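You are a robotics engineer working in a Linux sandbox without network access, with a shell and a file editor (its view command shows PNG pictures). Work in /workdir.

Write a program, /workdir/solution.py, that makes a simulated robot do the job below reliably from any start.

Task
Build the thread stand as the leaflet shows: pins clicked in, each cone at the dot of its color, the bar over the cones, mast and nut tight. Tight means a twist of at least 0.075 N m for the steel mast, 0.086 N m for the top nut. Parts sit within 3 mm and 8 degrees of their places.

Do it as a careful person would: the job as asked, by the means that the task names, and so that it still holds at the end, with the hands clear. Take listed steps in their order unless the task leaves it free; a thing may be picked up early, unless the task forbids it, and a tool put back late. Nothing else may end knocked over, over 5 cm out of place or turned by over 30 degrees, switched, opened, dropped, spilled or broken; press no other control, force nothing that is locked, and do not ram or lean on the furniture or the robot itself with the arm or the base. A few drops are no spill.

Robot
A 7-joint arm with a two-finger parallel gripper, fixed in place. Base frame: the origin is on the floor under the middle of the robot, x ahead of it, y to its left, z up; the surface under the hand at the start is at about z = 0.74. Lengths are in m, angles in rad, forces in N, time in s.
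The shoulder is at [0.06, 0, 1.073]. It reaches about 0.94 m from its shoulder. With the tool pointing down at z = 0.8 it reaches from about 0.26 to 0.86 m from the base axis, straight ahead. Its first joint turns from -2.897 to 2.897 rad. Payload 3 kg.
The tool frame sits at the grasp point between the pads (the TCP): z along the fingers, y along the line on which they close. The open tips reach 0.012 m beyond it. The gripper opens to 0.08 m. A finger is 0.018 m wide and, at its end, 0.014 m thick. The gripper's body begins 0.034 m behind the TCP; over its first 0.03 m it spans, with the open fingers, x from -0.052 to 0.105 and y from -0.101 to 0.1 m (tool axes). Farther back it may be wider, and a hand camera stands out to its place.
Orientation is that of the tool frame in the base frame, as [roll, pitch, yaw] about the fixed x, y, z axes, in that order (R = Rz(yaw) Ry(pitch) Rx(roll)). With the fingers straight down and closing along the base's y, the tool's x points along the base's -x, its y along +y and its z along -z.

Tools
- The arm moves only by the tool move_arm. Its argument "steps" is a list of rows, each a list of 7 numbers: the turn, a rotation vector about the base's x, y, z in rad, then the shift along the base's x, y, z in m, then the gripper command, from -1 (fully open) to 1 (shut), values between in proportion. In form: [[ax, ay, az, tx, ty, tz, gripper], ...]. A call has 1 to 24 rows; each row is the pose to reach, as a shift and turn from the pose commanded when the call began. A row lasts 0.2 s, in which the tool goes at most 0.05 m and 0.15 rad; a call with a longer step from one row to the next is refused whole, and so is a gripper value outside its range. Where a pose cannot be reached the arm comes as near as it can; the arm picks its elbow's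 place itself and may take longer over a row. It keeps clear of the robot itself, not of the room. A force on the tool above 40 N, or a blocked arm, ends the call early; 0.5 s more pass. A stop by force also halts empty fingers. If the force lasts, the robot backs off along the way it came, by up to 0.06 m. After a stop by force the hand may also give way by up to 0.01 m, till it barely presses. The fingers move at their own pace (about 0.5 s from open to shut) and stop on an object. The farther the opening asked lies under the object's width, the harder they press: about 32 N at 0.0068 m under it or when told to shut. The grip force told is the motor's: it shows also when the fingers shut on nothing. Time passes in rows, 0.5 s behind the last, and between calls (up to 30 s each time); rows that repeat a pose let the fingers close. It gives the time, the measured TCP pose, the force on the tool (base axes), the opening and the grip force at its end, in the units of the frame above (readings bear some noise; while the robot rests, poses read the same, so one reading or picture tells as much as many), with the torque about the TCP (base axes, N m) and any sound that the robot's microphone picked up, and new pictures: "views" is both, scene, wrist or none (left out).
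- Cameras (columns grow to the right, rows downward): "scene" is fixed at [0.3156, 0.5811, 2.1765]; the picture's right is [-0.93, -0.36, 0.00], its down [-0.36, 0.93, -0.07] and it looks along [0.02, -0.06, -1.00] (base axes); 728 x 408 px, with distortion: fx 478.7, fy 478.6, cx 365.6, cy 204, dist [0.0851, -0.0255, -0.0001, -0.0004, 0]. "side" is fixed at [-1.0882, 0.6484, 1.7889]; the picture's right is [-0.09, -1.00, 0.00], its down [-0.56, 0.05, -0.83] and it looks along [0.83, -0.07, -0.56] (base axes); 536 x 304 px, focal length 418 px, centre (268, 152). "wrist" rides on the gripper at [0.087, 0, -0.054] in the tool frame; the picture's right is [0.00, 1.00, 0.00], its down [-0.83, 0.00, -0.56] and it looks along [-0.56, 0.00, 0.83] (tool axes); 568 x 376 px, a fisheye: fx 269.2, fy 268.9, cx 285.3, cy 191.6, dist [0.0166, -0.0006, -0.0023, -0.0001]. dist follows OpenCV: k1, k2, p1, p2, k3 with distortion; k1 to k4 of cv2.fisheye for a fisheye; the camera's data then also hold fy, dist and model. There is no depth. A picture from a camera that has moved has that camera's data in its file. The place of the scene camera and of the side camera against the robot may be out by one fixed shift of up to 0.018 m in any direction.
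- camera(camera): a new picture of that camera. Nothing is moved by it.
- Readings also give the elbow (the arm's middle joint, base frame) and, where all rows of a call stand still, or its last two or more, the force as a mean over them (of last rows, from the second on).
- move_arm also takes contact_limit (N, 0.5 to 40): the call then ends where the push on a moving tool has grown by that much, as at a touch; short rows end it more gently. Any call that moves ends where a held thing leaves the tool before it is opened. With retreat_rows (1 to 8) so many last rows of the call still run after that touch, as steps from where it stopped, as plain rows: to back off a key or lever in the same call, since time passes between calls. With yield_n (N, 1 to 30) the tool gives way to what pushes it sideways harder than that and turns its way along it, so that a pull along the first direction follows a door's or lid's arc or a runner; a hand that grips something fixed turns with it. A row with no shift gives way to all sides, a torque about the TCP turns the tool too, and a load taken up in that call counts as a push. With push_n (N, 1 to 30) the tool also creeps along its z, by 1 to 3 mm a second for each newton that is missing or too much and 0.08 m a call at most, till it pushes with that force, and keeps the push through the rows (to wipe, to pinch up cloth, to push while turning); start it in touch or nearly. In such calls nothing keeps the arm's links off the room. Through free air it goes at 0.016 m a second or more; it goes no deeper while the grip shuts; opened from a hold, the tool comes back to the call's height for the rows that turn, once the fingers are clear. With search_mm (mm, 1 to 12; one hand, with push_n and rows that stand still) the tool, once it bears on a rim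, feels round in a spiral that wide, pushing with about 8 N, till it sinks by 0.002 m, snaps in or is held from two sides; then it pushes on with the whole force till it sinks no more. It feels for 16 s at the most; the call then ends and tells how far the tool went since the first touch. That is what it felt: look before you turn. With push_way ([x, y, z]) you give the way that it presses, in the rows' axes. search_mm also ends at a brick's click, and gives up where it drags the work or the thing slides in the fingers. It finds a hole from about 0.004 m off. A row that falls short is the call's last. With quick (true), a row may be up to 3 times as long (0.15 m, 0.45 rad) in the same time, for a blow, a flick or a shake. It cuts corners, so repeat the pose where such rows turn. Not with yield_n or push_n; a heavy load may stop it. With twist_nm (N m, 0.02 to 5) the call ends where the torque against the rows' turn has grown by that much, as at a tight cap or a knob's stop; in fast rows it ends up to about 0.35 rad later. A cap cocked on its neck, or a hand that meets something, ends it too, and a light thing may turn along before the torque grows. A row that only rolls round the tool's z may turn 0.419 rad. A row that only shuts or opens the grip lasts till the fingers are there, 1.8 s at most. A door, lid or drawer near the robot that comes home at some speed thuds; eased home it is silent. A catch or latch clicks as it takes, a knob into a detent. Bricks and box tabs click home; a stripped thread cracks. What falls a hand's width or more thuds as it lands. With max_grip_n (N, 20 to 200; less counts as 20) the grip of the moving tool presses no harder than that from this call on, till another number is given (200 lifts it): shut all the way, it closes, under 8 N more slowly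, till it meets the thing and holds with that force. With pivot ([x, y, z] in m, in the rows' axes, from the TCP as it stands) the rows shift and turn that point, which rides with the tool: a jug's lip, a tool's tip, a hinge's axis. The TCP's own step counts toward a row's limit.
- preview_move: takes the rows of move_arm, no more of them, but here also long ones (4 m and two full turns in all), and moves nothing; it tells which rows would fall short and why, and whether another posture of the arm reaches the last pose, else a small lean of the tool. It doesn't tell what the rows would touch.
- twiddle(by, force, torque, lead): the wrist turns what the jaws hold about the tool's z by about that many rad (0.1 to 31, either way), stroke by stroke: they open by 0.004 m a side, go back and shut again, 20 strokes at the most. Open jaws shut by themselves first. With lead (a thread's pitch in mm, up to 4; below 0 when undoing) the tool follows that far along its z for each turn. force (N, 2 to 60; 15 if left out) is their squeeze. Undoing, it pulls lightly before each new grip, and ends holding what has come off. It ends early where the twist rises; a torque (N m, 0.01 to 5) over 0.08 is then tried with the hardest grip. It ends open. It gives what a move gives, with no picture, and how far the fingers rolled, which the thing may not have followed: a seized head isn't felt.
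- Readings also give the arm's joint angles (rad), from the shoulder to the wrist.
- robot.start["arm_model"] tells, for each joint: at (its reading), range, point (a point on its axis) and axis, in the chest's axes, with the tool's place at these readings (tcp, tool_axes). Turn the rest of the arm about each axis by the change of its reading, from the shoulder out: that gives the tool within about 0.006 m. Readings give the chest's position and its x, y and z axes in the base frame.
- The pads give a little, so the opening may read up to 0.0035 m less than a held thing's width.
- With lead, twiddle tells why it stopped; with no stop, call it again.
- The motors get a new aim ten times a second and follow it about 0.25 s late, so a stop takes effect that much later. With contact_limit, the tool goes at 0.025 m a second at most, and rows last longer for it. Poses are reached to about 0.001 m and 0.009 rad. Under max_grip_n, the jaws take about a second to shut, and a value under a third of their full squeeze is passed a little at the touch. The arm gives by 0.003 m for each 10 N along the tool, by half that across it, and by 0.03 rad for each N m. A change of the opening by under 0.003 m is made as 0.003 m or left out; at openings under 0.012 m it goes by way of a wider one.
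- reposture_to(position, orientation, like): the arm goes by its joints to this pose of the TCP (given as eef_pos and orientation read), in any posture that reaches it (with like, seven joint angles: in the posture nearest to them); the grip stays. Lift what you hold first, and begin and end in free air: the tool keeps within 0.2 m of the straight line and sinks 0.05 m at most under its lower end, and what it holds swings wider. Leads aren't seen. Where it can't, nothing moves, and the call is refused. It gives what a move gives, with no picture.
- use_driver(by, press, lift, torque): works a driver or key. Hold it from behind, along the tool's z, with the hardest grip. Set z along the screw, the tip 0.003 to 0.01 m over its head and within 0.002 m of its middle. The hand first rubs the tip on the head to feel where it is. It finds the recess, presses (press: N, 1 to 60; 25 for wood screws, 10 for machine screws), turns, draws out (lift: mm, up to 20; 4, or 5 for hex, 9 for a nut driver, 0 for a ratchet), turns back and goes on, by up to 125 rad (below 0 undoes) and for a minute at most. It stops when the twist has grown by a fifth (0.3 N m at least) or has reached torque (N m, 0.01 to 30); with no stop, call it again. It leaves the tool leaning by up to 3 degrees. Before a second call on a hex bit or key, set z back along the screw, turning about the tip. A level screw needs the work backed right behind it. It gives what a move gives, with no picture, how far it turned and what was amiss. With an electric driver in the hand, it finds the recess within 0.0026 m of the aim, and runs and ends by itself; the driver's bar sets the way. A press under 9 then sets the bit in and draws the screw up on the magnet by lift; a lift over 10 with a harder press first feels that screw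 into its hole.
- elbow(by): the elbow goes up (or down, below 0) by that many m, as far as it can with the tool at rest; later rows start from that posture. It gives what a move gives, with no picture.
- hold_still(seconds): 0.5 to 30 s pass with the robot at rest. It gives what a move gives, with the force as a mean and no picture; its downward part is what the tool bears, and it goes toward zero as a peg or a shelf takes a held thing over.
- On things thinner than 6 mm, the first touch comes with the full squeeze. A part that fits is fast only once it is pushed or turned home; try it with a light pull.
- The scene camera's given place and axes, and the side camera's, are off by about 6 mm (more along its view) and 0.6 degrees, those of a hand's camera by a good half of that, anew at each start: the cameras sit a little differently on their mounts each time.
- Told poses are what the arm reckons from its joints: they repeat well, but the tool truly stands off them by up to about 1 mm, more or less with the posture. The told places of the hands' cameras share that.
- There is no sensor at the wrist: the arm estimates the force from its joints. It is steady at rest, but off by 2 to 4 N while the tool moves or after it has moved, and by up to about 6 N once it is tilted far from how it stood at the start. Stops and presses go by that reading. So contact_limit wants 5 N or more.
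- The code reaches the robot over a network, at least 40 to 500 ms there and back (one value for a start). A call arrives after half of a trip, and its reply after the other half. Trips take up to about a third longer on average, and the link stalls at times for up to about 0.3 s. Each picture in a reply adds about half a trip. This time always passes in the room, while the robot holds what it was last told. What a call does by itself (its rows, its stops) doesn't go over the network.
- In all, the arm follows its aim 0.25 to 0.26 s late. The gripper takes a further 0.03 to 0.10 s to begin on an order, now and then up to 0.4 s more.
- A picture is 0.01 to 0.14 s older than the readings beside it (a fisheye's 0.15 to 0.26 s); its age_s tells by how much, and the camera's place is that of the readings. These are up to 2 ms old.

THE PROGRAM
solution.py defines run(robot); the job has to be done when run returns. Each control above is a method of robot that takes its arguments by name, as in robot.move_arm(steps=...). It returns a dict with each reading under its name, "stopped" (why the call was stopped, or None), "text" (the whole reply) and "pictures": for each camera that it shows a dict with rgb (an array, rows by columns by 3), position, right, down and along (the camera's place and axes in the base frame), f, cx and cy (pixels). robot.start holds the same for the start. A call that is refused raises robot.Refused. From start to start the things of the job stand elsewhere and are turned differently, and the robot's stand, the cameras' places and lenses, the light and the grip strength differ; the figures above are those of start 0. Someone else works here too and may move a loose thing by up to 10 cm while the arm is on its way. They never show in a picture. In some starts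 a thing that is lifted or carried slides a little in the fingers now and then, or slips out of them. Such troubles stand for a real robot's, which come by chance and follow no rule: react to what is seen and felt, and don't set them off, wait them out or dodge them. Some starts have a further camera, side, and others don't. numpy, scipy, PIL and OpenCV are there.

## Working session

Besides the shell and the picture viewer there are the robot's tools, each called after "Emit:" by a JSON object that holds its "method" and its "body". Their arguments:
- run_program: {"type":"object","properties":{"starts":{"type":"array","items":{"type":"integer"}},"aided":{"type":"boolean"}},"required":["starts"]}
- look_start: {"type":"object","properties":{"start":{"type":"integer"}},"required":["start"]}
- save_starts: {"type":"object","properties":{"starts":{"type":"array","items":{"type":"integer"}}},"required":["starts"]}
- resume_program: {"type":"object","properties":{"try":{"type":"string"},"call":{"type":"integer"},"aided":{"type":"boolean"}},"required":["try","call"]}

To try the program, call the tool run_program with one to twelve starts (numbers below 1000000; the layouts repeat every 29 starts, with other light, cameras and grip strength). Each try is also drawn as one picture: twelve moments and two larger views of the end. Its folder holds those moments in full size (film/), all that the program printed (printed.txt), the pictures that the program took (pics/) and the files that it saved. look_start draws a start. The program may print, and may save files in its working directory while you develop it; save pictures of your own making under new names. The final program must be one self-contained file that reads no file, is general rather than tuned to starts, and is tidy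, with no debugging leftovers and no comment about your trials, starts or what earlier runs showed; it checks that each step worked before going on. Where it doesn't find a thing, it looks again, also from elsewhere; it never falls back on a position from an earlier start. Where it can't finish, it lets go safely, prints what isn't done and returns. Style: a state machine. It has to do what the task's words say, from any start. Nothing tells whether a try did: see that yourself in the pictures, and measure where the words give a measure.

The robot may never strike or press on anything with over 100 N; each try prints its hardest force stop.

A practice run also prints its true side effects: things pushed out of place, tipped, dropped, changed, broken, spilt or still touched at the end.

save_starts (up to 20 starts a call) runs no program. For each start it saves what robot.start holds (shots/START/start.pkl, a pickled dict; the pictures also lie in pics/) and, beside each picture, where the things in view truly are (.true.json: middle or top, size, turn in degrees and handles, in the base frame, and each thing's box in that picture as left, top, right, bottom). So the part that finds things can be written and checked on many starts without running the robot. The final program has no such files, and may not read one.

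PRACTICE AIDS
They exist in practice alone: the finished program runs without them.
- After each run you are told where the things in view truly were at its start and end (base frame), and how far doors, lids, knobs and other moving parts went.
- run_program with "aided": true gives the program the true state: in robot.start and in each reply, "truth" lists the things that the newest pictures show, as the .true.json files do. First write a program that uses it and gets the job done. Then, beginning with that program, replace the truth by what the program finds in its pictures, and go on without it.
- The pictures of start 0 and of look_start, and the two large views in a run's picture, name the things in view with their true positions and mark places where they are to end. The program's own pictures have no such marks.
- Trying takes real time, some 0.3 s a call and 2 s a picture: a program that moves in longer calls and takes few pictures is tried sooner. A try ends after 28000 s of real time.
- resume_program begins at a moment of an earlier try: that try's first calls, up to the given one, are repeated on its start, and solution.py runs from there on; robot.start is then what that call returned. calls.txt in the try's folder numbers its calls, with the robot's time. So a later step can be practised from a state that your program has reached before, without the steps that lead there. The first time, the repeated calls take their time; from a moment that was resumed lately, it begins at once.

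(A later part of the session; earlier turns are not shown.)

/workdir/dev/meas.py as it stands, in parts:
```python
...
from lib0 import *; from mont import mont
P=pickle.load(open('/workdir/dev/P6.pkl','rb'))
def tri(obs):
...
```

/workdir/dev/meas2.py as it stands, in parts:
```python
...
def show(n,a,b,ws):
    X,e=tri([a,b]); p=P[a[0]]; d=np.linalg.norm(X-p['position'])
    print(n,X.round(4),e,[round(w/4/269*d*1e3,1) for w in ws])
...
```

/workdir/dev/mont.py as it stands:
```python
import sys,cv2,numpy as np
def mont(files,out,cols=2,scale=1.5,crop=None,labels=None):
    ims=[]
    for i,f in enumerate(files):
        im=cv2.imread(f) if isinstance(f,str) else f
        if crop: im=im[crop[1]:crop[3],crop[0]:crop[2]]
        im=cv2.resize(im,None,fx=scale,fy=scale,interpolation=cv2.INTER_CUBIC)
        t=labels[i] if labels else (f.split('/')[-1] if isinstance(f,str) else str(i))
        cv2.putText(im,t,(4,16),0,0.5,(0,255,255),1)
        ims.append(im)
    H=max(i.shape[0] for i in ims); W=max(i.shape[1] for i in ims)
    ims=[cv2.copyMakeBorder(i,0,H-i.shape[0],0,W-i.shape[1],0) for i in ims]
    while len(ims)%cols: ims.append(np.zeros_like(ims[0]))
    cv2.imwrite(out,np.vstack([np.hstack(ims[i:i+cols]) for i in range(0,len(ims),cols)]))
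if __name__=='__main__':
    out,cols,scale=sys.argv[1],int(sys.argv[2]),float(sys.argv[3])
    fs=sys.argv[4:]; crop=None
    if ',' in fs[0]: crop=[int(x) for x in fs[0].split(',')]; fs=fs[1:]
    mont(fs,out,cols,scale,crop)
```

View /workdir/v/a.png

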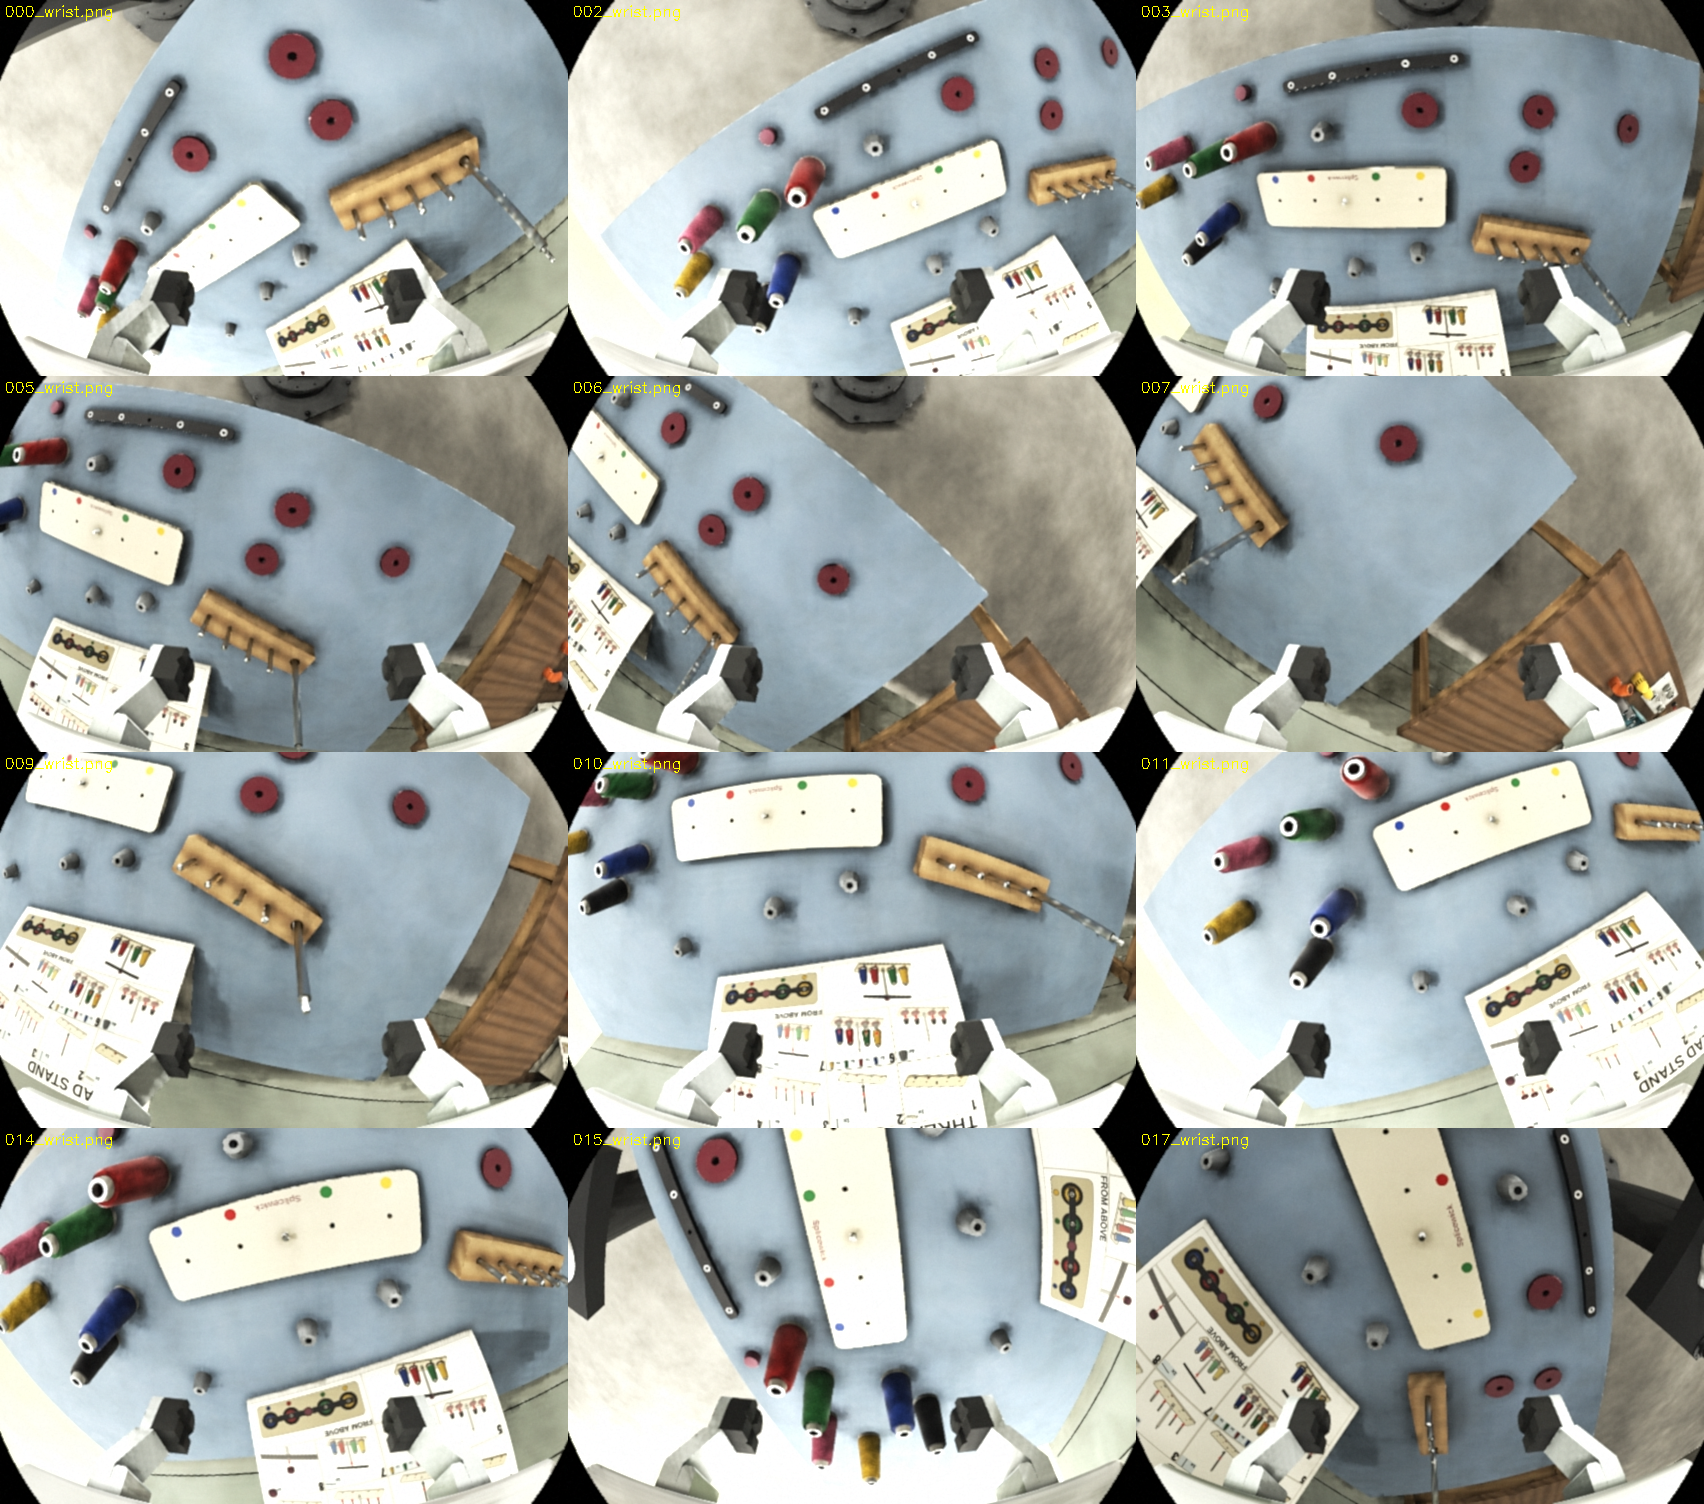

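View /workdir/start0/pics/000_scene.png

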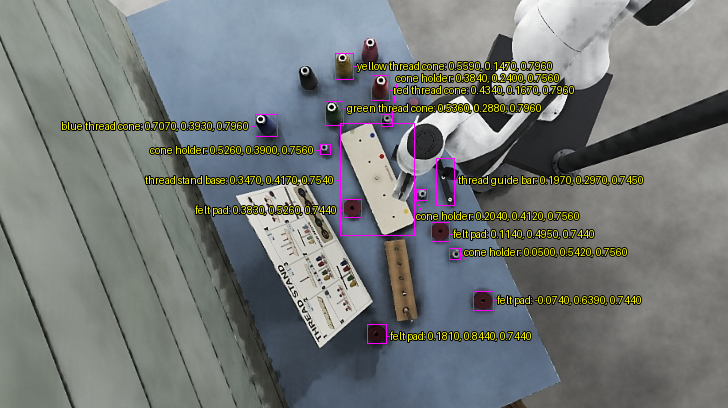

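```bash
cd /workdir && cat > /tmp/a.py <<'E'
import pickle,json,glob,numpy as np
s=pickle.load(open('shots/0/start.pkl','rb'))
print(s.keys()); print(s['arm_model'])
print({k:(v if k!='rgb' else v.shape) for k,v in s['pictures']['wrist'].items()})
for i in range(29):
    s=pickle.load(open(f'shots/{i}/start.pkl','rb'))
    T={}
    for f in glob.glob(f'shots/{i}/pics/*.true.json'):
        j=json.load(open(f)); j=j if isinstance(j,list) else j.get('things',j)
        for t in j: T[(t['name'],tuple(t['centre']))]=t
    az=lambda c:np.degrees(np.arctan2(c[1],c[0]-0.06)); r=lambda c:np.hypot(c[1],c[0]-0.06)
    b=[t for t in T.values() if 'base' in t['name']][0]
    pins=[t['centre'] for t in T.values() if 'pin' in t['name']]
    A=[az(t['centre']) for t in T.values()]
    print(i,'hand az %.0f r %.2f z %.3f'%(az(s['eef_pos']),r(s['eef_pos']),s['eef_pos'][2]),'q7 %.2f'%s['joint angles'][6],'base az %.0f r %.2f'%(az(b['centre']),r(b['centre'])),b.get('yaw_deg',b.get('turn')),'pins r',[round(r(p),2) for p in pins],'az %.0f..%.0f'%(min(A),max(A)),np.round(s['arm_model']['joints'][0]['point'],3) if 'joints' in s['arm_model'] else '')
print(b)
E
python3 /tmp/a.py
```

```text
dict_keys(['stopped', 'text', 'time_s', 'eef_pos', 'orientation', 'ft_force', 'moment', 'gripper_width', 'grasp_force', 'joint angles', 'elbow', 'chest position', 'chest axes', 'pictures', 'arm_model'])
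{'at': [1.04371, -0.21834, 0.01449, 2.54783, 0.00384, 0.81315, 1.05331], 'range': [[-2.86234, 2.86234], [-1.72788, 1.72788], [-2.86234, 2.86234], [0.10472, 3.03687], [-2.86234, 2.86234], [-0.57596, 3.12414], [-3.64774, 2.07694]], 'point': [[0.06, 0.0, 0.0], [0.06, 0.0, 0.0], [0.0256, -0.0591, 0.3085], [0.0651, 0.0111, 0.3264], [0.2302, 0.303, 0.122], [0.2302, 0.303, 0.122], [0.2736, 0.3795, 0.0149]], 'axis': [[0.0, 0.0, 1.0], [-0.8643, 0.503, 0.0], [-0.1089, -0.1872, 0.9763], [-0.8713, 0.4907, -0.0031], [0.358, 0.6313, -0.688], [-0.8701, 0.493, -0.0004], [-0.0002, -0.0012, -1.0]], 'slides': [False, False, False, False, False, False, False], 'tcp': [0.2736, 0.3793, -0.0851], 'tool_axes': [[-1.0, -0.002, 0.0002], [-0.002, 1.0, -0.0012], [-0.0002, -0.0012, -1.0]]}
{'position': array([0.1881, 0.3802, 1.0426]), 'right': array([0.e+00, 1.e+00, 7.e-04]), 'down': array([ 8.274e-01, -5.000e-04,  5.615e-01]), 'along': array([ 5.616e-01,  5.000e-04, -8.274e-01]), 'f': 269.2, 'cx': 285.3, 'cy': 191.6, 'fy': 268.9, 'dist': array([ 0.0166, -0.0006, -0.0023, -0.0001]), 'model': 'fisheye', 'age_s': 0.199, 'rgb': (376, 568, 3)}
0 hand az 61 r 0.44 z 0.988 q7 1.05 base az 55 r 0.51 None pins r [np.float64(0.61), np.float64(0.64)] az 16..102 
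1 hand az 58 r 0.48 z 1.015 q7 1.01 base az 28 r 0.58 None pins r [np.float64(0.64), np.float64(0.66)] az -6..82 
2 hand az 7 r 0.48 z 1.050 q7 0.12 base az 36 r 0.60 None pins r [np.float64(0.78), np.float64(0.78)] az 3..82 
3 hand az 50 r 0.49 z 1.077 q7 0.88 base az 56 r 0.51 None pins r [np.float64(0.71), np.float64(0.72)] az 21..105 
4 hand az 88 r 0.41 z 1.073 q7 1.43 base az 51 r 0.54 None pins r [np.float64(0.74), np.float64(0.75)] az 8..96 
5 hand az 18 r 0.42 z 1.066 q7 0.27 base az 60 r 0.57 None pins r [np.float64(0.71), np.float64(0.73)] az 15..99 
6 hand az 70 r 0.51 z 0.986 q7 1.22 base az 38 r 0.60 None pins r [np.float64(0.67), np.float64(0.69)] az 7..79 
7 hand az 69 r 0.50 z 1.042 q7 1.20 base az 23 r 0.56 None pins r [np.float64(0.67), np.float64(0.66)] az -11..75 
8 hand az 7 r 0.34 z 1.040 q7 0.14 base az 36 r 0.67 None pins r [np.float64(0.64), np.float64(0.65)] az 6..70 
9 hand az 31 r 0.45 z 0.985 q7 0.55 base az 35 r 0.59 None pins r [np.float64(0.64), np.float64(0.65)] az 4..80 
10 hand az -3 r 0.46 z 1.081 q7 -0.04 base az 44 r 0.65 None pins r [np.float64(0.73), np.float64(0.74)] az 15..79 
11 hand az 44 r 0.44 z 1.038 q7 0.77 base az 39 r 0.64 None pins r [np.float64(0.7), np.float64(0.71)] az 9..77 
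12 hand az 67 r 0.43 z 1.076 q7 1.16 base az 48 r 0.53 None pins r [np.float64(0.72), np.float64(0.73)] az 6..92 
13 hand az 71 r 0.40 z 1.059 q7 1.23 base az 38 r 0.65 None pins r [np.float64(0.71), np.float64(0.73)] az 10..79 
14 hand az 46 r 0.44 z 1.005 q7 0.79 base az 41 r 0.51 None pins r [np.float64(0.69), np.float64(0.69)] az 5..82 
15 hand az 60 r 0.50 z 1.025 q7 1.05 base az 35 r 0.55 None pins r [np.float64(0.68), np.float64(0.7)] az 4..82 
16 hand az 7 r 0.49 z 1.043 q7 0.12 base az 31 r 0.62 None pins r [np.float64(0.75), np.float64(0.74)] az 0..78 
17 hand az 90 r 0.41 z 1.002 q7 1.45 base az 46 r 0.53 None pins r [np.float64(0.68), np.float64(0.69)] az 0..88 
18 hand az 61 r 0.53 z 1.087 q7 1.06 base az -2 r 0.61 None pins r [np.float64(0.7), np.float64(0.73)] az -39..52 
19 hand az 22 r 0.39 z 1.040 q7 0.36 base az 46 r 0.61 None pins r [np.float64(0.71), np.float64(0.72)] az 5..87 
20 hand az 70 r 0.53 z 1.009 q7 1.21 base az 34 r 0.72 None pins r [np.float64(0.72), np.float64(0.73)] az 5..81 
21 hand az 101 r 0.48 z 1.006 q7 1.54 base az 48 r 0.61 None pins r [np.float64(0.74), np.float64(0.76)] az 7..92 
22 hand az 43 r 0.48 z 1.078 q7 0.74 base az 35 r 0.63 None pins r [np.float64(0.69), np.float64(0.7)] az 1..84 
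23 hand az 9 r 0.34 z 1.073 q7 0.20 base az 34 r 0.57 None pins r [np.float64(0.64), np.float64(0.66)] az -8..78 
24 hand az 81 r 0.38 z 1.072 q7 1.39 base az 25 r 0.57 None pins r [np.float64(0.65), np.float64(0.65)] az -5..75 
25 hand az 94 r 0.40 z 0.990 q7 1.44 base az 42 r 0.77 None pins r [np.float64(0.79), np.float64(0.79)] az 11..84 
26 hand az 56 r 0.52 z 1.045 q7 0.98 base az 33 r 0.51 None pins r [np.float64(0.67), np.float64(0.68)] az -3..77 
27 hand az 85 r 0.40 z 1.026 q7 1.41 base az 40 r 0.60 None pins r [np.float64(0.68), np.float64(0.7)] az 11..81 
28 hand az 58 r 0.37 z 1.007 q7 1.01 base az 62 r 0.61 None pins r [np.float64(0.72), np.float64(0.72)] az 31..105 
{'name': 'thread stand base', 'centre': [0.35, 0.54, 0.754], 'size': [0.33, 0.104, 0.028], 'yaw': 0.0, 'tilt': 0, 'foot_top_z': [0.74, 0.768], 'box': [345, 160, 430, 232]}
```

```bash
mkdir -p /workdir/src && cd /workdir && cat > src/a_head.py <<'E'
"""Builds the thread stand: mast, pins, felt pads, cone holders, cones, guide bar, top nut.

The hand camera maps the table and is calibrated on the holes and dots of the base plate. A state
machine then takes the parts one by one: it looks again, plans a grip that is free of collisions,
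carries the part over, fits it by feel, and checks the result before it goes on.
"""
import itertools
from dataclasses import dataclass, field
from enum import Enum, auto

import cv2
import numpy as np
from scipy.optimize import least_squares
from scipy.spatial.transform import Rotation

# ---------------------------------------------------------------- the kit (m)

TABLE = 0.740
PLATE = TABLE + 0.014                       # top of the base plate
RACK = TABLE + 0.034                        # top of the rack that holds the pins and the mast
PLATE_SIZE = (0.330, 0.104)
RACK_SIZE = (0.226, 0.056)
BAR_SIZE = (0.280, 0.018)
STATIONS = (-0.125, -0.055, 0.055, 0.125)   # pin holes and bar eyelets, along the row
DOT_OFFSET = -0.040                         # the colour dots lie beside the holes
RACK_PINS = (-0.089, -0.047, -0.005, 0.037)
RACK_MAST = 0.089
LEAFLET_SIZE = (0.42, 0.30)
LEAFLET_LEAN = np.radians(30)

HEIGHT = {"pad": 0.008, "holder": 0.032, "cone": 0.113, "nut": 0.015, "bar": 0.010,
          "pin": 0.085, "mast": 0.222}
RADIUS = {"pad": 0.027, "holder": 0.016, "cone": 0.0255, "nut": 0.0135,
          "pin": 0.0045, "mast": 0.006}

UP = np.array([0.0, 0.0, 1.0])


def heading(angle):
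    return np.array([np.cos(angle), np.sin(angle)])


def turn2(angle):
    return np.array([[np.cos(angle), -np.sin(angle)], [np.sin(angle), np.cos(angle)]])


def wrap(angle):
    return (angle + np.pi) % (2 * np.pi) - np.pi


def lift(xy, z):
    """Points of the plane, raised to the height z."""
    xy = np.asarray(xy, float)
    return np.concatenate([xy, np.broadcast_to(z, xy.shape[:-1])[..., None]], -1)


def circle(count):
    angles = np.arange(count) * 2 * np.pi / count
    return np.stack([np.cos(angles), np.sin(angles)], -1)


def pointing(yaw, tilt=0.0):
    """Tool axes: fingers down, the camera looking along yaw, the fingers leant that way by tilt."""
    return Rotation.from_euler("ZY", [yaw, -tilt]).as_matrix() @ np.diag([-1.0, 1.0, -1.0])

E
cat > src/b_view.py <<'E'

# ---------------------------------------------------------------- pictures

class View:
    """A picture of the hand camera.

    Its colours are kept as three logarithms, each relative to the table top in the same picture:
    brightness, red over blue ("warmth") and red over green ("redness").
    """

    def __init__(self, picture, mount):
        self.picture = picture
        self.remount(mount)
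        rgb = picture["rgb"].astype(np.float32)
        red, green, blue = np.moveaxis(np.log(rgb + 8), -1, 0)
        colours = np.dstack([(red + green + blue) / 3, red - blue, red - green])
        upper = slice(0, int(picture["cy"] + 0.25 * picture["f"]))
        usable = colours[upper][(rgb[upper].max(-1) < 253) & (rgb[upper].max(-1) > 25)]
        low, high = np.percentile(usable[:, 1], [5, 25])
        self.colours = colours - np.median(usable[(usable[:, 1] >= low) & (usable[:, 1] <= high)], 0)

    def remount(self, mount):
        """Applies the calibration: shift and turn in the camera's own axes."""
        p = self.picture
        told = np.array([p["right"], p["down"], p["along"]], float)
        self.position = np.asarray(p["position"], float) + mount[:3] @ told
        self.axes = Rotation.from_rotvec(mount[3:]).as_matrix() @ told

    def project(self, points):
        """Pixels of the points, and whether each shows clear of the fingers and the lens's rim."""
        p = self.picture
        x, y, z = np.moveaxis((points - self.position) @ self.axes.T, -1, 0)
        off_axis = np.maximum(np.hypot(x, y), 1e-9)
        angle = np.arctan2(off_axis, z)
        k, square = p["dist"], angle * angle
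        scale = angle * (1 + square * (k[0] + square * (k[1] + square * (k[2] + square * k[3])))) / off_axis
        u, v = p["cx"] + p["f"] * x * scale, p["cy"] + p.get("fy", p["f"]) * y * scale
        rows, columns = self.colours.shape[:2]
        shows = (angle < 1.0) & (y < 0.23 * z) & (u > 1) & (u < columns - 2) & (v > 1) & (v < rows - 2)
        return np.stack([u, v], -1), shows

    def sample(self, points):
        """Colours at the points; NaN where they don't show."""
        pixels, shows = self.project(points)
        grid = pixels.reshape(-1, pixels.shape[-2], 2).astype(np.float32)
        colours = cv2.remap(self.colours, grid, None, cv2.INTER_LINEAR).reshape(*shows.shape, 3)
        colours[~shows] = np.nan
        return colours


def middle(stack):
    """Median over the first axis that skips NaN; NaN where there is nothing else."""
    ordered = np.sort(stack, 0)
    count = np.isfinite(stack).sum(0)[None]
    low = np.take_along_axis(ordered, np.maximum(count - 1, 0) // 2, 0)
    high = np.take_along_axis(ordered, np.minimum(count // 2, len(stack) - 1), 0)
    return (low[0] + high[0]) / 2


class Plan:
    """A level plane as the views show it together. What lies in the plane is sharp, the rest fades."""

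    def __init__(self, views, corner, size, z, cell=0.002):
        self.corner, self.cell = np.asarray(corner, float), cell
        columns, rows = (np.arange(0, side, cell) for side in size)
        points = lift(np.dstack(np.meshgrid(columns, rows)) + self.corner, z)
        stack = []
        for view in views:
            colours = view.sample(points)
            steep = np.linalg.norm(points[..., :2] - view.position[:2], axis=-1) < 1.05 * (view.position[2] - z)
            colours[~steep] = np.nan
            stack.append(colours)
        colours = middle(np.array(stack))
        self.seen = np.isfinite(colours[..., 0])
        self.colours = np.nan_to_num(colours)

    def place(self, column, row):
        return self.corner + self.cell * np.array([column, row], float)

E
cat > dev/data.py <<'E'
import sys,glob,json,pickle,cv2,numpy as np
sys.path.insert(0,'/workdir/dev')
from mont import mont
def load_src():
    import types
    m=types.ModuleType('sol'); sys.modules['sol']=m
    code=''.join(open(f).read() for f in sorted(glob.glob('/workdir/src/[a-y]_*.py')))
    open('/tmp/sol_all.py','w').write(code)
    exec(compile(code,'/tmp/sol_all.py','exec'),m.__dict__); return m
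def pic(f):
    j=json.load(open(f.replace('.png','.json'))); j['rgb']=cv2.imread(f)[...,::-1].copy(); j['file']=f; return j
def pics(run,cam='wrist'):
    return [pic(f) for f in sorted(glob.glob(f'/workdir/runs/{run}/pics/*_{cam}.png'))]
def truth(start):
    T={}
    for f in glob.glob(f'/workdir/shots/{start%29}/pics/*.true.json'):
        j=json.load(open(f)); j=j if isinstance(j,list) else j.get('things',j)
        for t in j: T[(t['name'],tuple(t['centre']))]=t
    return list(T.values())
def tobgr(c):
    L,a,b=np.moveaxis(c,-1,0); r=L+(a+b)/3; 
    im=np.exp(np.dstack([r-a,r-b,r]))*np.array([170,150,125])
    return np.nan_to_num(im).clip(0,255).astype(np.uint8)
E
cat runs/011_start1/pics/002_wrist.json; cat > /tmp/a.py <<'E'
import sys,time; sys.path.insert(0,'dev')
from data import *
S=load_src()
V=[S.View(p,np.zeros(6)) for p in pics('011_start1')[:9]]
ims=[]
for z in (0.748,0.772,0.853):
    t=time.time(); P=S.Plan(V,(-0.1,-0.3),(1.1,1.2),z); print(time.time()-t)
    ims.append(tobgr(P.colours)[::-1].copy())
mont(ims,'v/a.png',3,1.0)
E
python3 /tmp/a.py
```

```text
{"position": [0.4264, 0.1225, 1.1504], "right": [-0.3115, 0.9503, -0.0032], "down": [0.8757, 0.2884, 0.3873], "along": [0.3689, 0.1179, -0.922], "f": 269.2, "cx": 285.3, "cy": 191.6, "fy": 268.9, "dist": [0.0166, -0.0006, -0.0023, -0.0001], "model": "fisheye", "age_s": 0.201}0.6131696701049805
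0.4567244052886963
0.4566206932067871
```

View /workdir/v/a.png

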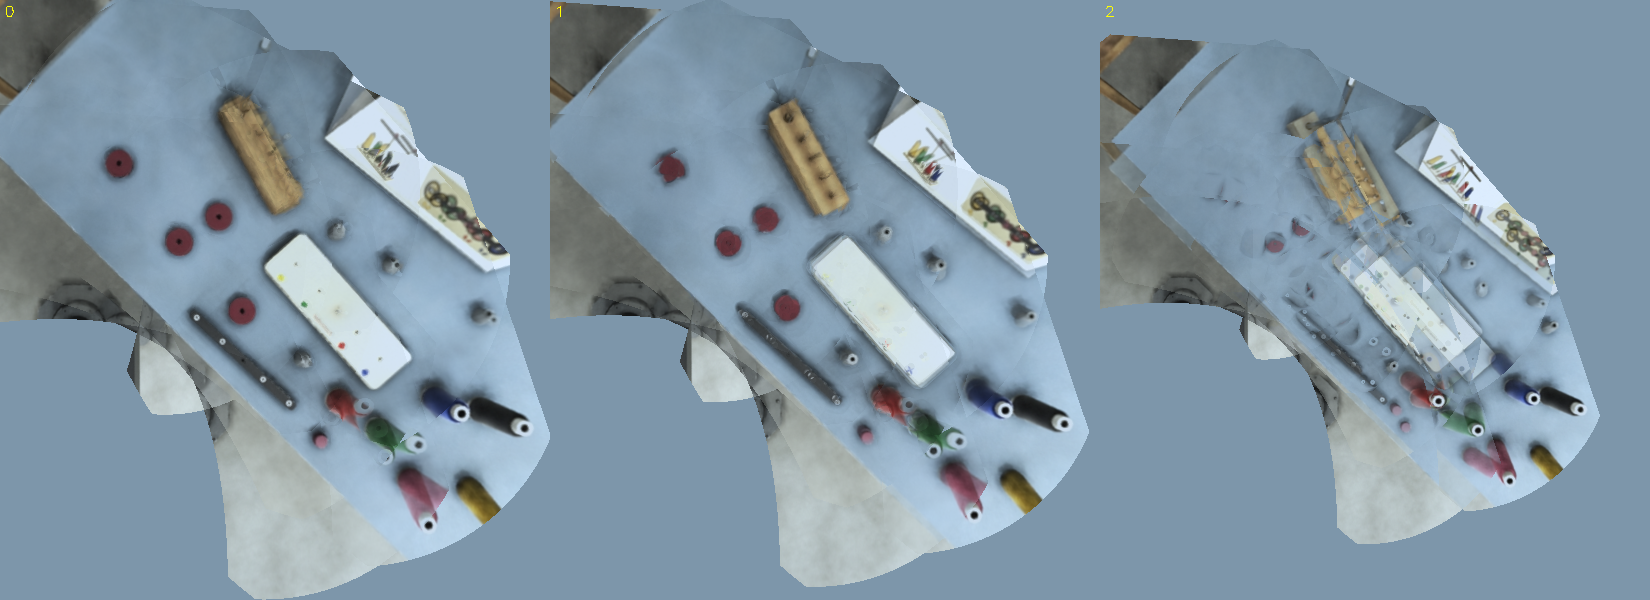

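```bash
cd /workdir && cat > /tmp/a.py <<'E'
import sys,time; sys.path.insert(0,'dev')
from data import *
S=load_src()
ims=[]
for st in (1,7,9,18,28):
    V=[S.View(p,np.zeros(6)) for p in pics(f'011_start{st}')]
    T=truth(st)
    for name,z,h in (('holder',0.772,0.03),('pad',0.748,0.04),('cone',0.853,0.03)):
        for t in [t for t in T if name in t['name'] and (name!='cone' or 'thread' in t['name'])][:2]:
            c=np.array(t['centre'][:2])
            vs=[v for v in V if v.project(S.lift(c,z))[1]]
            vs.sort(key=lambda v:np.linalg.norm(v.position[:2]-c))
            for v in (vs[0],vs[len(vs)//2]) if vs else ():
                g=np.dstack(np.meshgrid(*[np.linspace(-h,h,120)]*2))+c
                uv=v.project(S.lift(g,z))[0].astype(np.float32)
                ims.append(cv2.remap(v.picture['rgb'],uv,None,cv2.INTER_CUBIC)[::-1,:,::-1].copy())
mont(ims,'v/a.png',12,1.0,labels=['']*len(ims))
E
python3 /tmp/a.py
```

```text
(no output)
```

View /workdir/v/a.png

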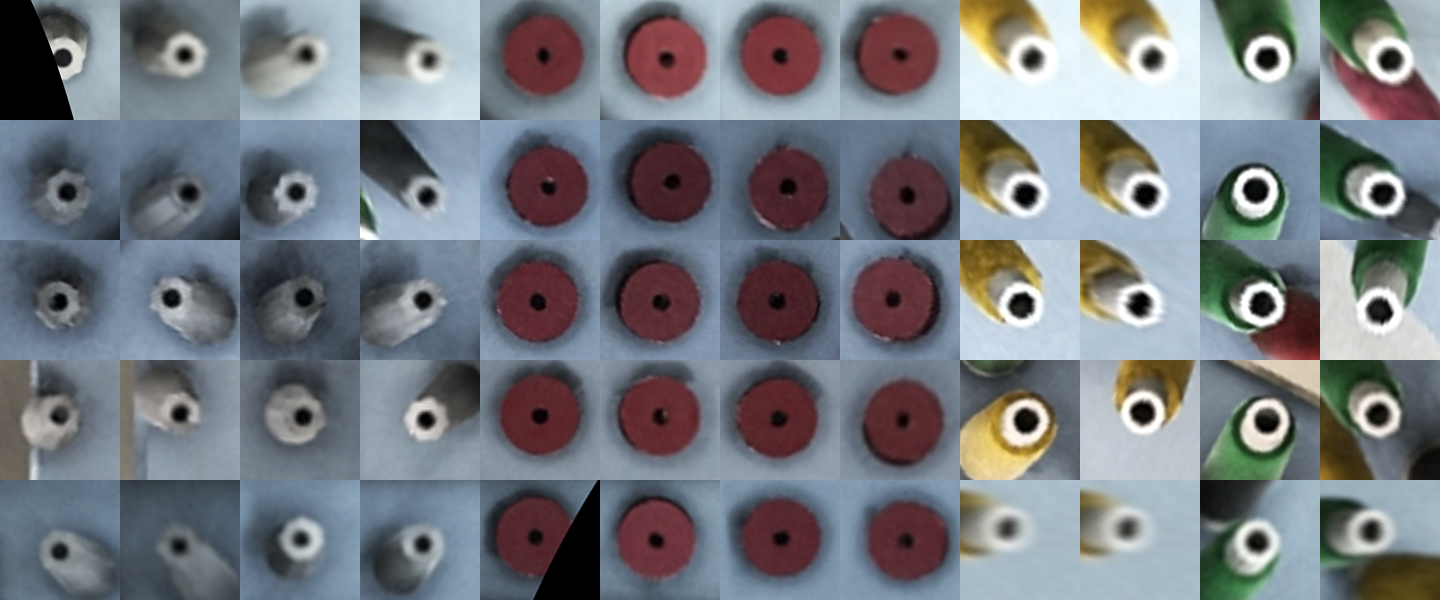

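```bash
cd /workdir && cat > src/c_find.py <<'E'

# ---------------------------------------------------------------- finding the parts

@dataclass(eq=False)
class Thing:
    kind: str
    xy: np.ndarray
    yaw: float = 0.0
    foot: float = TABLE                     # height of its underside
    colour: np.ndarray = None

    def at(self, along, across=0.0):
        """A point given in the thing's own axes."""
        return self.xy + np.stack(np.broadcast_arrays(along, across), -1) @ turn2(self.yaw).T

    @property
    def top(self):
        return self.foot + HEIGHT[self.kind]


SIGHT_HEIGHT = {"pad": 0.006, "holder": 0.032, "cone": 0.113, "nut": 0.009}


def likeness(kind, ring):
    """Above 0 where a round part of this kind shows. ring(r) gives the colours round each place."""
    centre = ring(0.0)[0]
    if kind == "cone":
        tube, yarn = ring(0.009)[..., 0], ring(0.015)[..., 0]
        dimmest = np.sort(tube, 0)[1]
        return np.minimum.reduce([dimmest - centre[..., 0] - 0.6, dimmest + 0.15,
                                  tube.mean(0) - yarn.mean(0) - 0.2])
    if kind == "holder":
        rim, around = ring(0.008), ring(0.034)
        grey = rim.mean(0)
        table = np.sort(around[..., 1], 0)[2]
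        return np.minimum.reduce([rim[..., 0].min(0) - centre[..., 0] - 0.4, grey[..., 0] + 0.9,
                                  10 * (grey[..., 1] - 0.06), 10 * (0.45 - grey[..., 1]),
                                  10 * (0.3 - np.abs(grey[..., 2])), 10 * (0.14 - table)])
    if kind == "pad":
        felt, around = ring(0.019), ring(0.036)[..., 2]
        return np.minimum(felt[..., 2].min(0) - np.maximum(np.sort(around, 0)[-2], 0.1) - 0.2,
                          felt[..., 0].mean(0) - centre[..., 0] - 0.1)
    cap, around = ring(0.007), ring(0.025)[..., 2]
    return np.minimum(cap[..., 2].min(0) - np.maximum(np.sort(around, 0)[-2], 0.1) - 0.15,
                      centre[..., 0] - cap[..., 0].mean(0) + 0.3)


def sightings(view, kind, near=None, reach=0.4, foot=TABLE):
    """Places where one view shows a round part of this kind, the likeliest first."""
    cell, z = 0.002, foot + SIGHT_HEIGHT[kind]
    near = view.position[:2] if near is None else near
    steps = np.arange(-reach - 0.04, reach + 0.04, cell)
    places = np.dstack(np.meshgrid(steps, steps)) + near
    colours = view.sample(lift(places, z))

    def ring(radius):
        shifts = np.round(circle(8) * radius / cell).astype(int) if radius else [(0, 0)]
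        return np.array([np.roll(colours, (-dy, -dx), (0, 1)) for dx, dy in shifts])

    score = np.nan_to_num(likeness(kind, ring), nan=-1.0)
    score[np.abs(places - near).max(-1) > reach] = -1.0
    count, labels = cv2.connectedComponents((score > 0).astype(np.uint8))
    found = []
    for label in range(1, count):
        weights = score[labels == label]
        found.append((weights.max(), weights @ places[labels == label] / weights.sum()))
    return [xy for _, xy in sorted(found, key=lambda item: -item[0])]


def faces(view, points):
    """Whether the view looks steeply enough at the points, and has them all in the picture."""
    offset = points - view.position
    steep = np.linalg.norm(offset[..., :2], axis=-1) < -1.1 * offset[..., 2]
    return bool(np.all(steep & view.project(points)[1]))


def find_round(views, kind):
    """Round parts that stand on the table: those on which views from different places agree."""
    z = TABLE + SIGHT_HEIGHT[kind]
    seen = [(index, xy) for index, view in enumerate(views) for xy in sightings(view, kind)
            if faces(view, lift(xy, z))]
    found = []
    while seen:
        places = np.array([xy for _, xy in seen])
        close = np.linalg.norm(places[:, None] - places, axis=-1) < 0.007
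        group = close[close.sum(1).argmax()]
        xy = np.median(places[group], 0)
        voters = {index for (index, _), member in zip(seen, group) if member}
        seen = [item for item in seen if np.linalg.norm(item[1] - xy) > 0.012]
        possible = sum(faces(view, lift(xy + 0.036 * circle(8), z)) for view in views)
        spread = np.ptp([views[index].position for index in voters], axis=0).max()
        if len(voters) >= max(2, 0.4 * possible) and spread > 0.08:
            found.append((Thing(kind, xy),len(voters),possible))
    return found

E
cat > /tmp/a.py <<'E'
import sys,time; sys.path.insert(0,'dev')
from data import *
S=load_src()
for st in (1,7,9,18,28):
    V=[S.View(p,np.zeros(6)) for p in pics(f'011_start{st}')]
    T=truth(st); print('start',st)
    for kind,name in (('holder','holder'),('pad','pad'),('cone','thread cone'),('nut','nut')):
        t0=time.time(); F=S.find_round(V,kind); C=np.array([t['centre'][:2] for t in T if name in t['name']]).reshape(-1,2)
        out=[]
        for f,n,m in F:
            d=np.linalg.norm(C-f.xy,axis=1).min() if len(C) else 1
            out.append(f'{d*1e3:.0f}mm {n}/{m}' if d<0.02 else f'?{f.xy.round(2)} {n}/{m}')
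        print('  ',kind,len(C),out,'%.1fs'%(time.time()-t0))
E
python3 /tmp/a.py
```

```text
start 1
   holder 4 ['?[0.58 0.21] 10/11', '?[0.51 0.28] 9/11', '3mm 8/8', '2mm 8/7', '4mm 7/6', '?[0.62 0.16] 7/8', '4mm 4/3', '?[0.39 0.18] 3/7'] 0.9s
   pad 4 ['3mm 8/8', '3mm 8/9', '3mm 5/5', '3mm 5/5'] 0.8s
   cone 4 ['3mm 5/3', '?[0.53 0.26] 3/7', '4mm 2/1'] 0.9s
   nut 0 ['?[0.54 0.02] 2/3'] 0.8s
start 7
   holder 4 ['7mm 10/8', '8mm 7/8', '7mm 4/4', '?[0.79 0.13] 2/4', '7mm 2/2'] 1.0s
   pad 4 ['8mm 8/8', '7mm 5/5', '7mm 4/4', '?[0.57 0.03] 3/6', '7mm 3/3'] 0.8s
   cone 4 ['17mm 4/3', '6mm 4/3', '6mm 3/2', '?[0.48 0.21] 3/7', '15mm 2/3', '?[0.85 0.  ] 2/2', '?[ 0.71 -0.14] 2/2'] 0.9s
   nut 0 ['?[ 0.51 -0.1 ] 3/3'] 0.8s
start 9
   holder 4 ['1mm 7/6', '?[0.54 0.27] 7/12', '?[0.47 0.35] 7/12', '?[0.58 0.22] 7/10', '1mm 6/6', '?[0.45 0.27] 4/8', '0mm 4/4', '2mm 4/1'] 0.8s
   pad 4 ['3mm 10/9', '3mm 7/7', '2mm 6/6', '2mm 2/3'] 0.8s
   cone 4 ['?[0.56 0.27] 4/9', '3mm 2/1', '3mm 2/2', '16mm 2/1'] 0.8s
   nut 0 ['?[0.47 0.05] 4/3'] 0.7s
start 18
   holder 4 ['2mm 7/7', '1mm 6/4', '?[0.76 0.07] 6/6', '?[ 0.68 -0.08] 6/11', '?[ 0.84 -0.06] 4/6', '2mm 4/4', '?[0.73 0.01] 4/7', '?[ 0.84 -0.15] 4/3', '3mm 3/3', '?[0.73 0.13] 2/5', '?[0.75 0.11] 2/5', '?[ 0.84 -0.12] 2/5'] 0.9s
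   pad 4 ['1mm 8/8', '3mm 5/5', '1mm 5/5', '2mm 5/4'] 0.8s
   cone 4 ['2mm 4/4', '?[ 0.46 -0.35] 3/2', '4mm 3/3', '?[ 0.67 -0.09] 3/6', '?[ 0.79 -0.06] 2/4', '?[ 0.79 -0.14] 3/2', '3mm 2/2', '1mm 2/2', '?[ 0.66 -0.35] 2/2'] 0.8s
   nut 0 ['?[ 0.37 -0.07] 6/3', '?[ 0.47 -0.36] 2/3'] 0.7s
start 28
   holder 4 ['3mm 10/7', '1mm 9/8', '?[0.3 0.5] 7/13', '3mm 5/5', '?[0.47 0.5 ] 5/6', '3mm 3/2'] 0.9s
   pad 4 ['0mm 11/11', '3mm 6/5', '1mm 5/5', '2mm 3/3'] 0.8s
   cone 4 ['5mm 4/3', '4mm 2/2'] 0.9s
   nut 0 ['?[0.54 0.32] 6/4', '?[0.58 0.41] 2/5'] 0.8s
```

```bash
cd /workdir && cat >> src/c_find.py <<'E'

def ramp(values, low, high):
    return np.clip((values - low) / (high - low), 0.0, 1.0)


def material(kind, colours):
    """From 0 to 1: how much the colours are those of the plate, the leaflet, the rack or the bar."""
    light, warmth, redness = np.moveaxis(colours, -1, 0)
    if kind == "rack":
        return (ramp(warmth, 0.4, 0.55) * ramp(warmth, 1.25, 1.1) * ramp(redness, 0.6, 0.5)
                * ramp(light, -0.8, -0.6))
    if kind == "bar":
        return ramp(light, -0.25, -0.6) * ramp(np.abs(redness), 0.45, 0.3) * ramp(warmth, -0.1, 0.05)
    return ramp(light, 0.0, 0.2) * ramp(warmth, 0.06, 0.16) * ramp(warmth, 0.7, 0.55)


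def stencil(kind, along, across):
    """Weights over a thing's own plane: positive on it, negative on the strips round it."""
    if kind == "leaflet":
        half_length, half_width = LEAFLET_SIZE[0] / 2, 0.012
        across = across - half_width
    else:
        half_length, half_width = np.array({"base": PLATE_SIZE, "rack": RACK_SIZE, "bar": BAR_SIZE}[kind]) / 2
    past_end, past_side = np.abs(along) - half_length, np.abs(across) - half_width
    inside = (past_end < 0) & (past_side < 0)
    ends = (past_end > 0) & (past_end < 0.016) & (past_side < 0)
    sides = (past_side > 0) & (past_side < 0.016) & (past_end < 0)
    if kind == "leaflet":
        sides &= across < 0
    return inside / inside.sum() - 0.35 * ends / ends.sum() - 0.65 * sides / sides.sum()


def find_long(plan, kind, avoid=()):
    """The best fit of a thing's outline in a plan, and how well it fits (1 at best)."""
    shrink = 2
    cell = plan.cell * shrink
    weight = material(kind, plan.colours).astype(np.float32)
    for thing in avoid:
        corners = thing.at(*(np.array([[1, 1, -1, -1], [1, -1, -1, 1]]) * 0.6 * np.array(PLATE_SIZE)[:, None]))
        cv2.fillConvexPoly(weight, np.round((corners - plan.corner) / plan.cell).astype(np.int32), 0.0)
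    weight = cv2.blur(weight, (3, 3))[::shrink, ::shrink]
    half = int(0.23 / cell)
    grid = np.dstack(np.meshgrid(*[np.arange(-half, half + 1) * cell] * 2))
    best = (-1.0, None)
    for yaw in np.radians(np.arange(0, 360 if kind == "leaflet" else 180, 2)):
        local = grid @ turn2(yaw)
        kernel = stencil(kind, local[..., 0], local[..., 1]).astype(np.float32)
        _, score, _, (column, row) = cv2.minMaxLoc(cv2.filter2D(weight, -1, kernel, borderType=cv2.BORDER_CONSTANT))
        if score > best[0]:
            best = (score, Thing(kind, plan.place(column * shrink, row * shrink), yaw))
    return best

E
cat > /tmp/a.py <<'E'
import sys,time; sys.path.insert(0,'dev')
from data import *
S=load_src()
ims=[]
for st in (1,7,9,18,28):
    V=[S.View(p,np.zeros(6)) for p in pics(f'011_start{st}')]
    T=truth(st); print('start',st)
    F={}
    for kind,name,z in (('base','base',0.754),('rack','xx',0.772),('bar','bar',0.748),('leaflet','xx',0.742)):
        t0=time.time(); P=S.Plan(V,(-0.3,-0.6),(1.4,1.6),z); sc,f=S.find_long(P,kind,[F['base']] if kind=='leaflet' else []); F[kind]=f
        print('  ',kind,'%.2f'%sc,f.xy.round(3),np.degrees(f.yaw).round(),[(t['centre'],t['yaw']) for t in T if name in t['name']],'%.1fs'%(time.time()-t0))
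    im=tobgr(P.colours)
    for k,f in F.items():
        l,w={'base':S.PLATE_SIZE,'rack':S.RACK_SIZE,'bar':S.BAR_SIZE,'leaflet':(0.42,0.002)}[k]
        c=f.at(np.array([1,1,-1,-1])*l/2,np.array([1,-1,-1,1])*w/2)
        cv2.polylines(im,[((c-P.corner)/P.cell).round().astype(np.int32)],True,(0,0,255))
    ims.append(im[::-1].copy())
mont(ims,'v/a.png',3,0.85)
E
python3 /tmp/a.py
```

```text
start 1
   base 0.89 [0.572 0.276] 132.0 [([0.57, 0.273, 0.754], -49.0)] 2.0s
   rack 0.50 [0.408 0.564] 128.0 [] 1.8s
   bar 0.63 [0.384 0.18 ] 138.0 [([0.382, 0.176, 0.745], -43.0)] 1.7s
   leaflet 0.87 [0.712 0.488] 320.0 [] 2.3s
start 7
   base 0.92 [0.576 0.216] 44.0 [([0.573, 0.222, 0.754], -137.0)] 2.0s
   rack 0.54 [-0.148  0.824] 48.0 [] 1.9s
   bar 0.63 [0.548 0.276] 44.0 [([0.391, 0.103, 0.745], -39.0)] 1.9s
   leaflet 0.76 [0.808 0.308] 320.0 [] 2.3s
start 9
   base 0.86 [0.54 0.34] 132.0 [([0.539, 0.34, 0.754], -49.0)] 1.7s
   rack 0.50 [0.356 0.572] 146.0 [] 1.8s
   bar 0.65 [0.46  0.272] 132.0 [([0.46, 0.272, 0.745], -47.0)] 1.7s
   leaflet 0.76 [0.72 0.48] 310.0 [] 2.5s
start 18
   base 0.91 [ 0.672 -0.016] 64.0 [([0.669, -0.017, 0.754], 63.0)] 1.8s
   rack 0.57 [0.736 0.292] 80.0 [] 1.7s
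   bar 0.67 [ 0.42  -0.004] 90.0 [([0.414, -0.009, 0.745], -90.0)] 1.9s
   leaflet 0.77 [0.84  0.012] 266.0 [] 2.2s
start 28
   base 0.89 [0.352 0.54 ] 0.0 [([0.35, 0.54, 0.754], 0.0)] 1.8s
   rack 0.52 [0.088 0.708] 0.0 [] 1.9s
   bar 0.68 [0.376 0.376] 0.0 [([0.378, 0.372, 0.745], -3.0)] 1.7s
   leaflet 0.88 [0.252 0.78 ] 0.0 [] 2.4s
```

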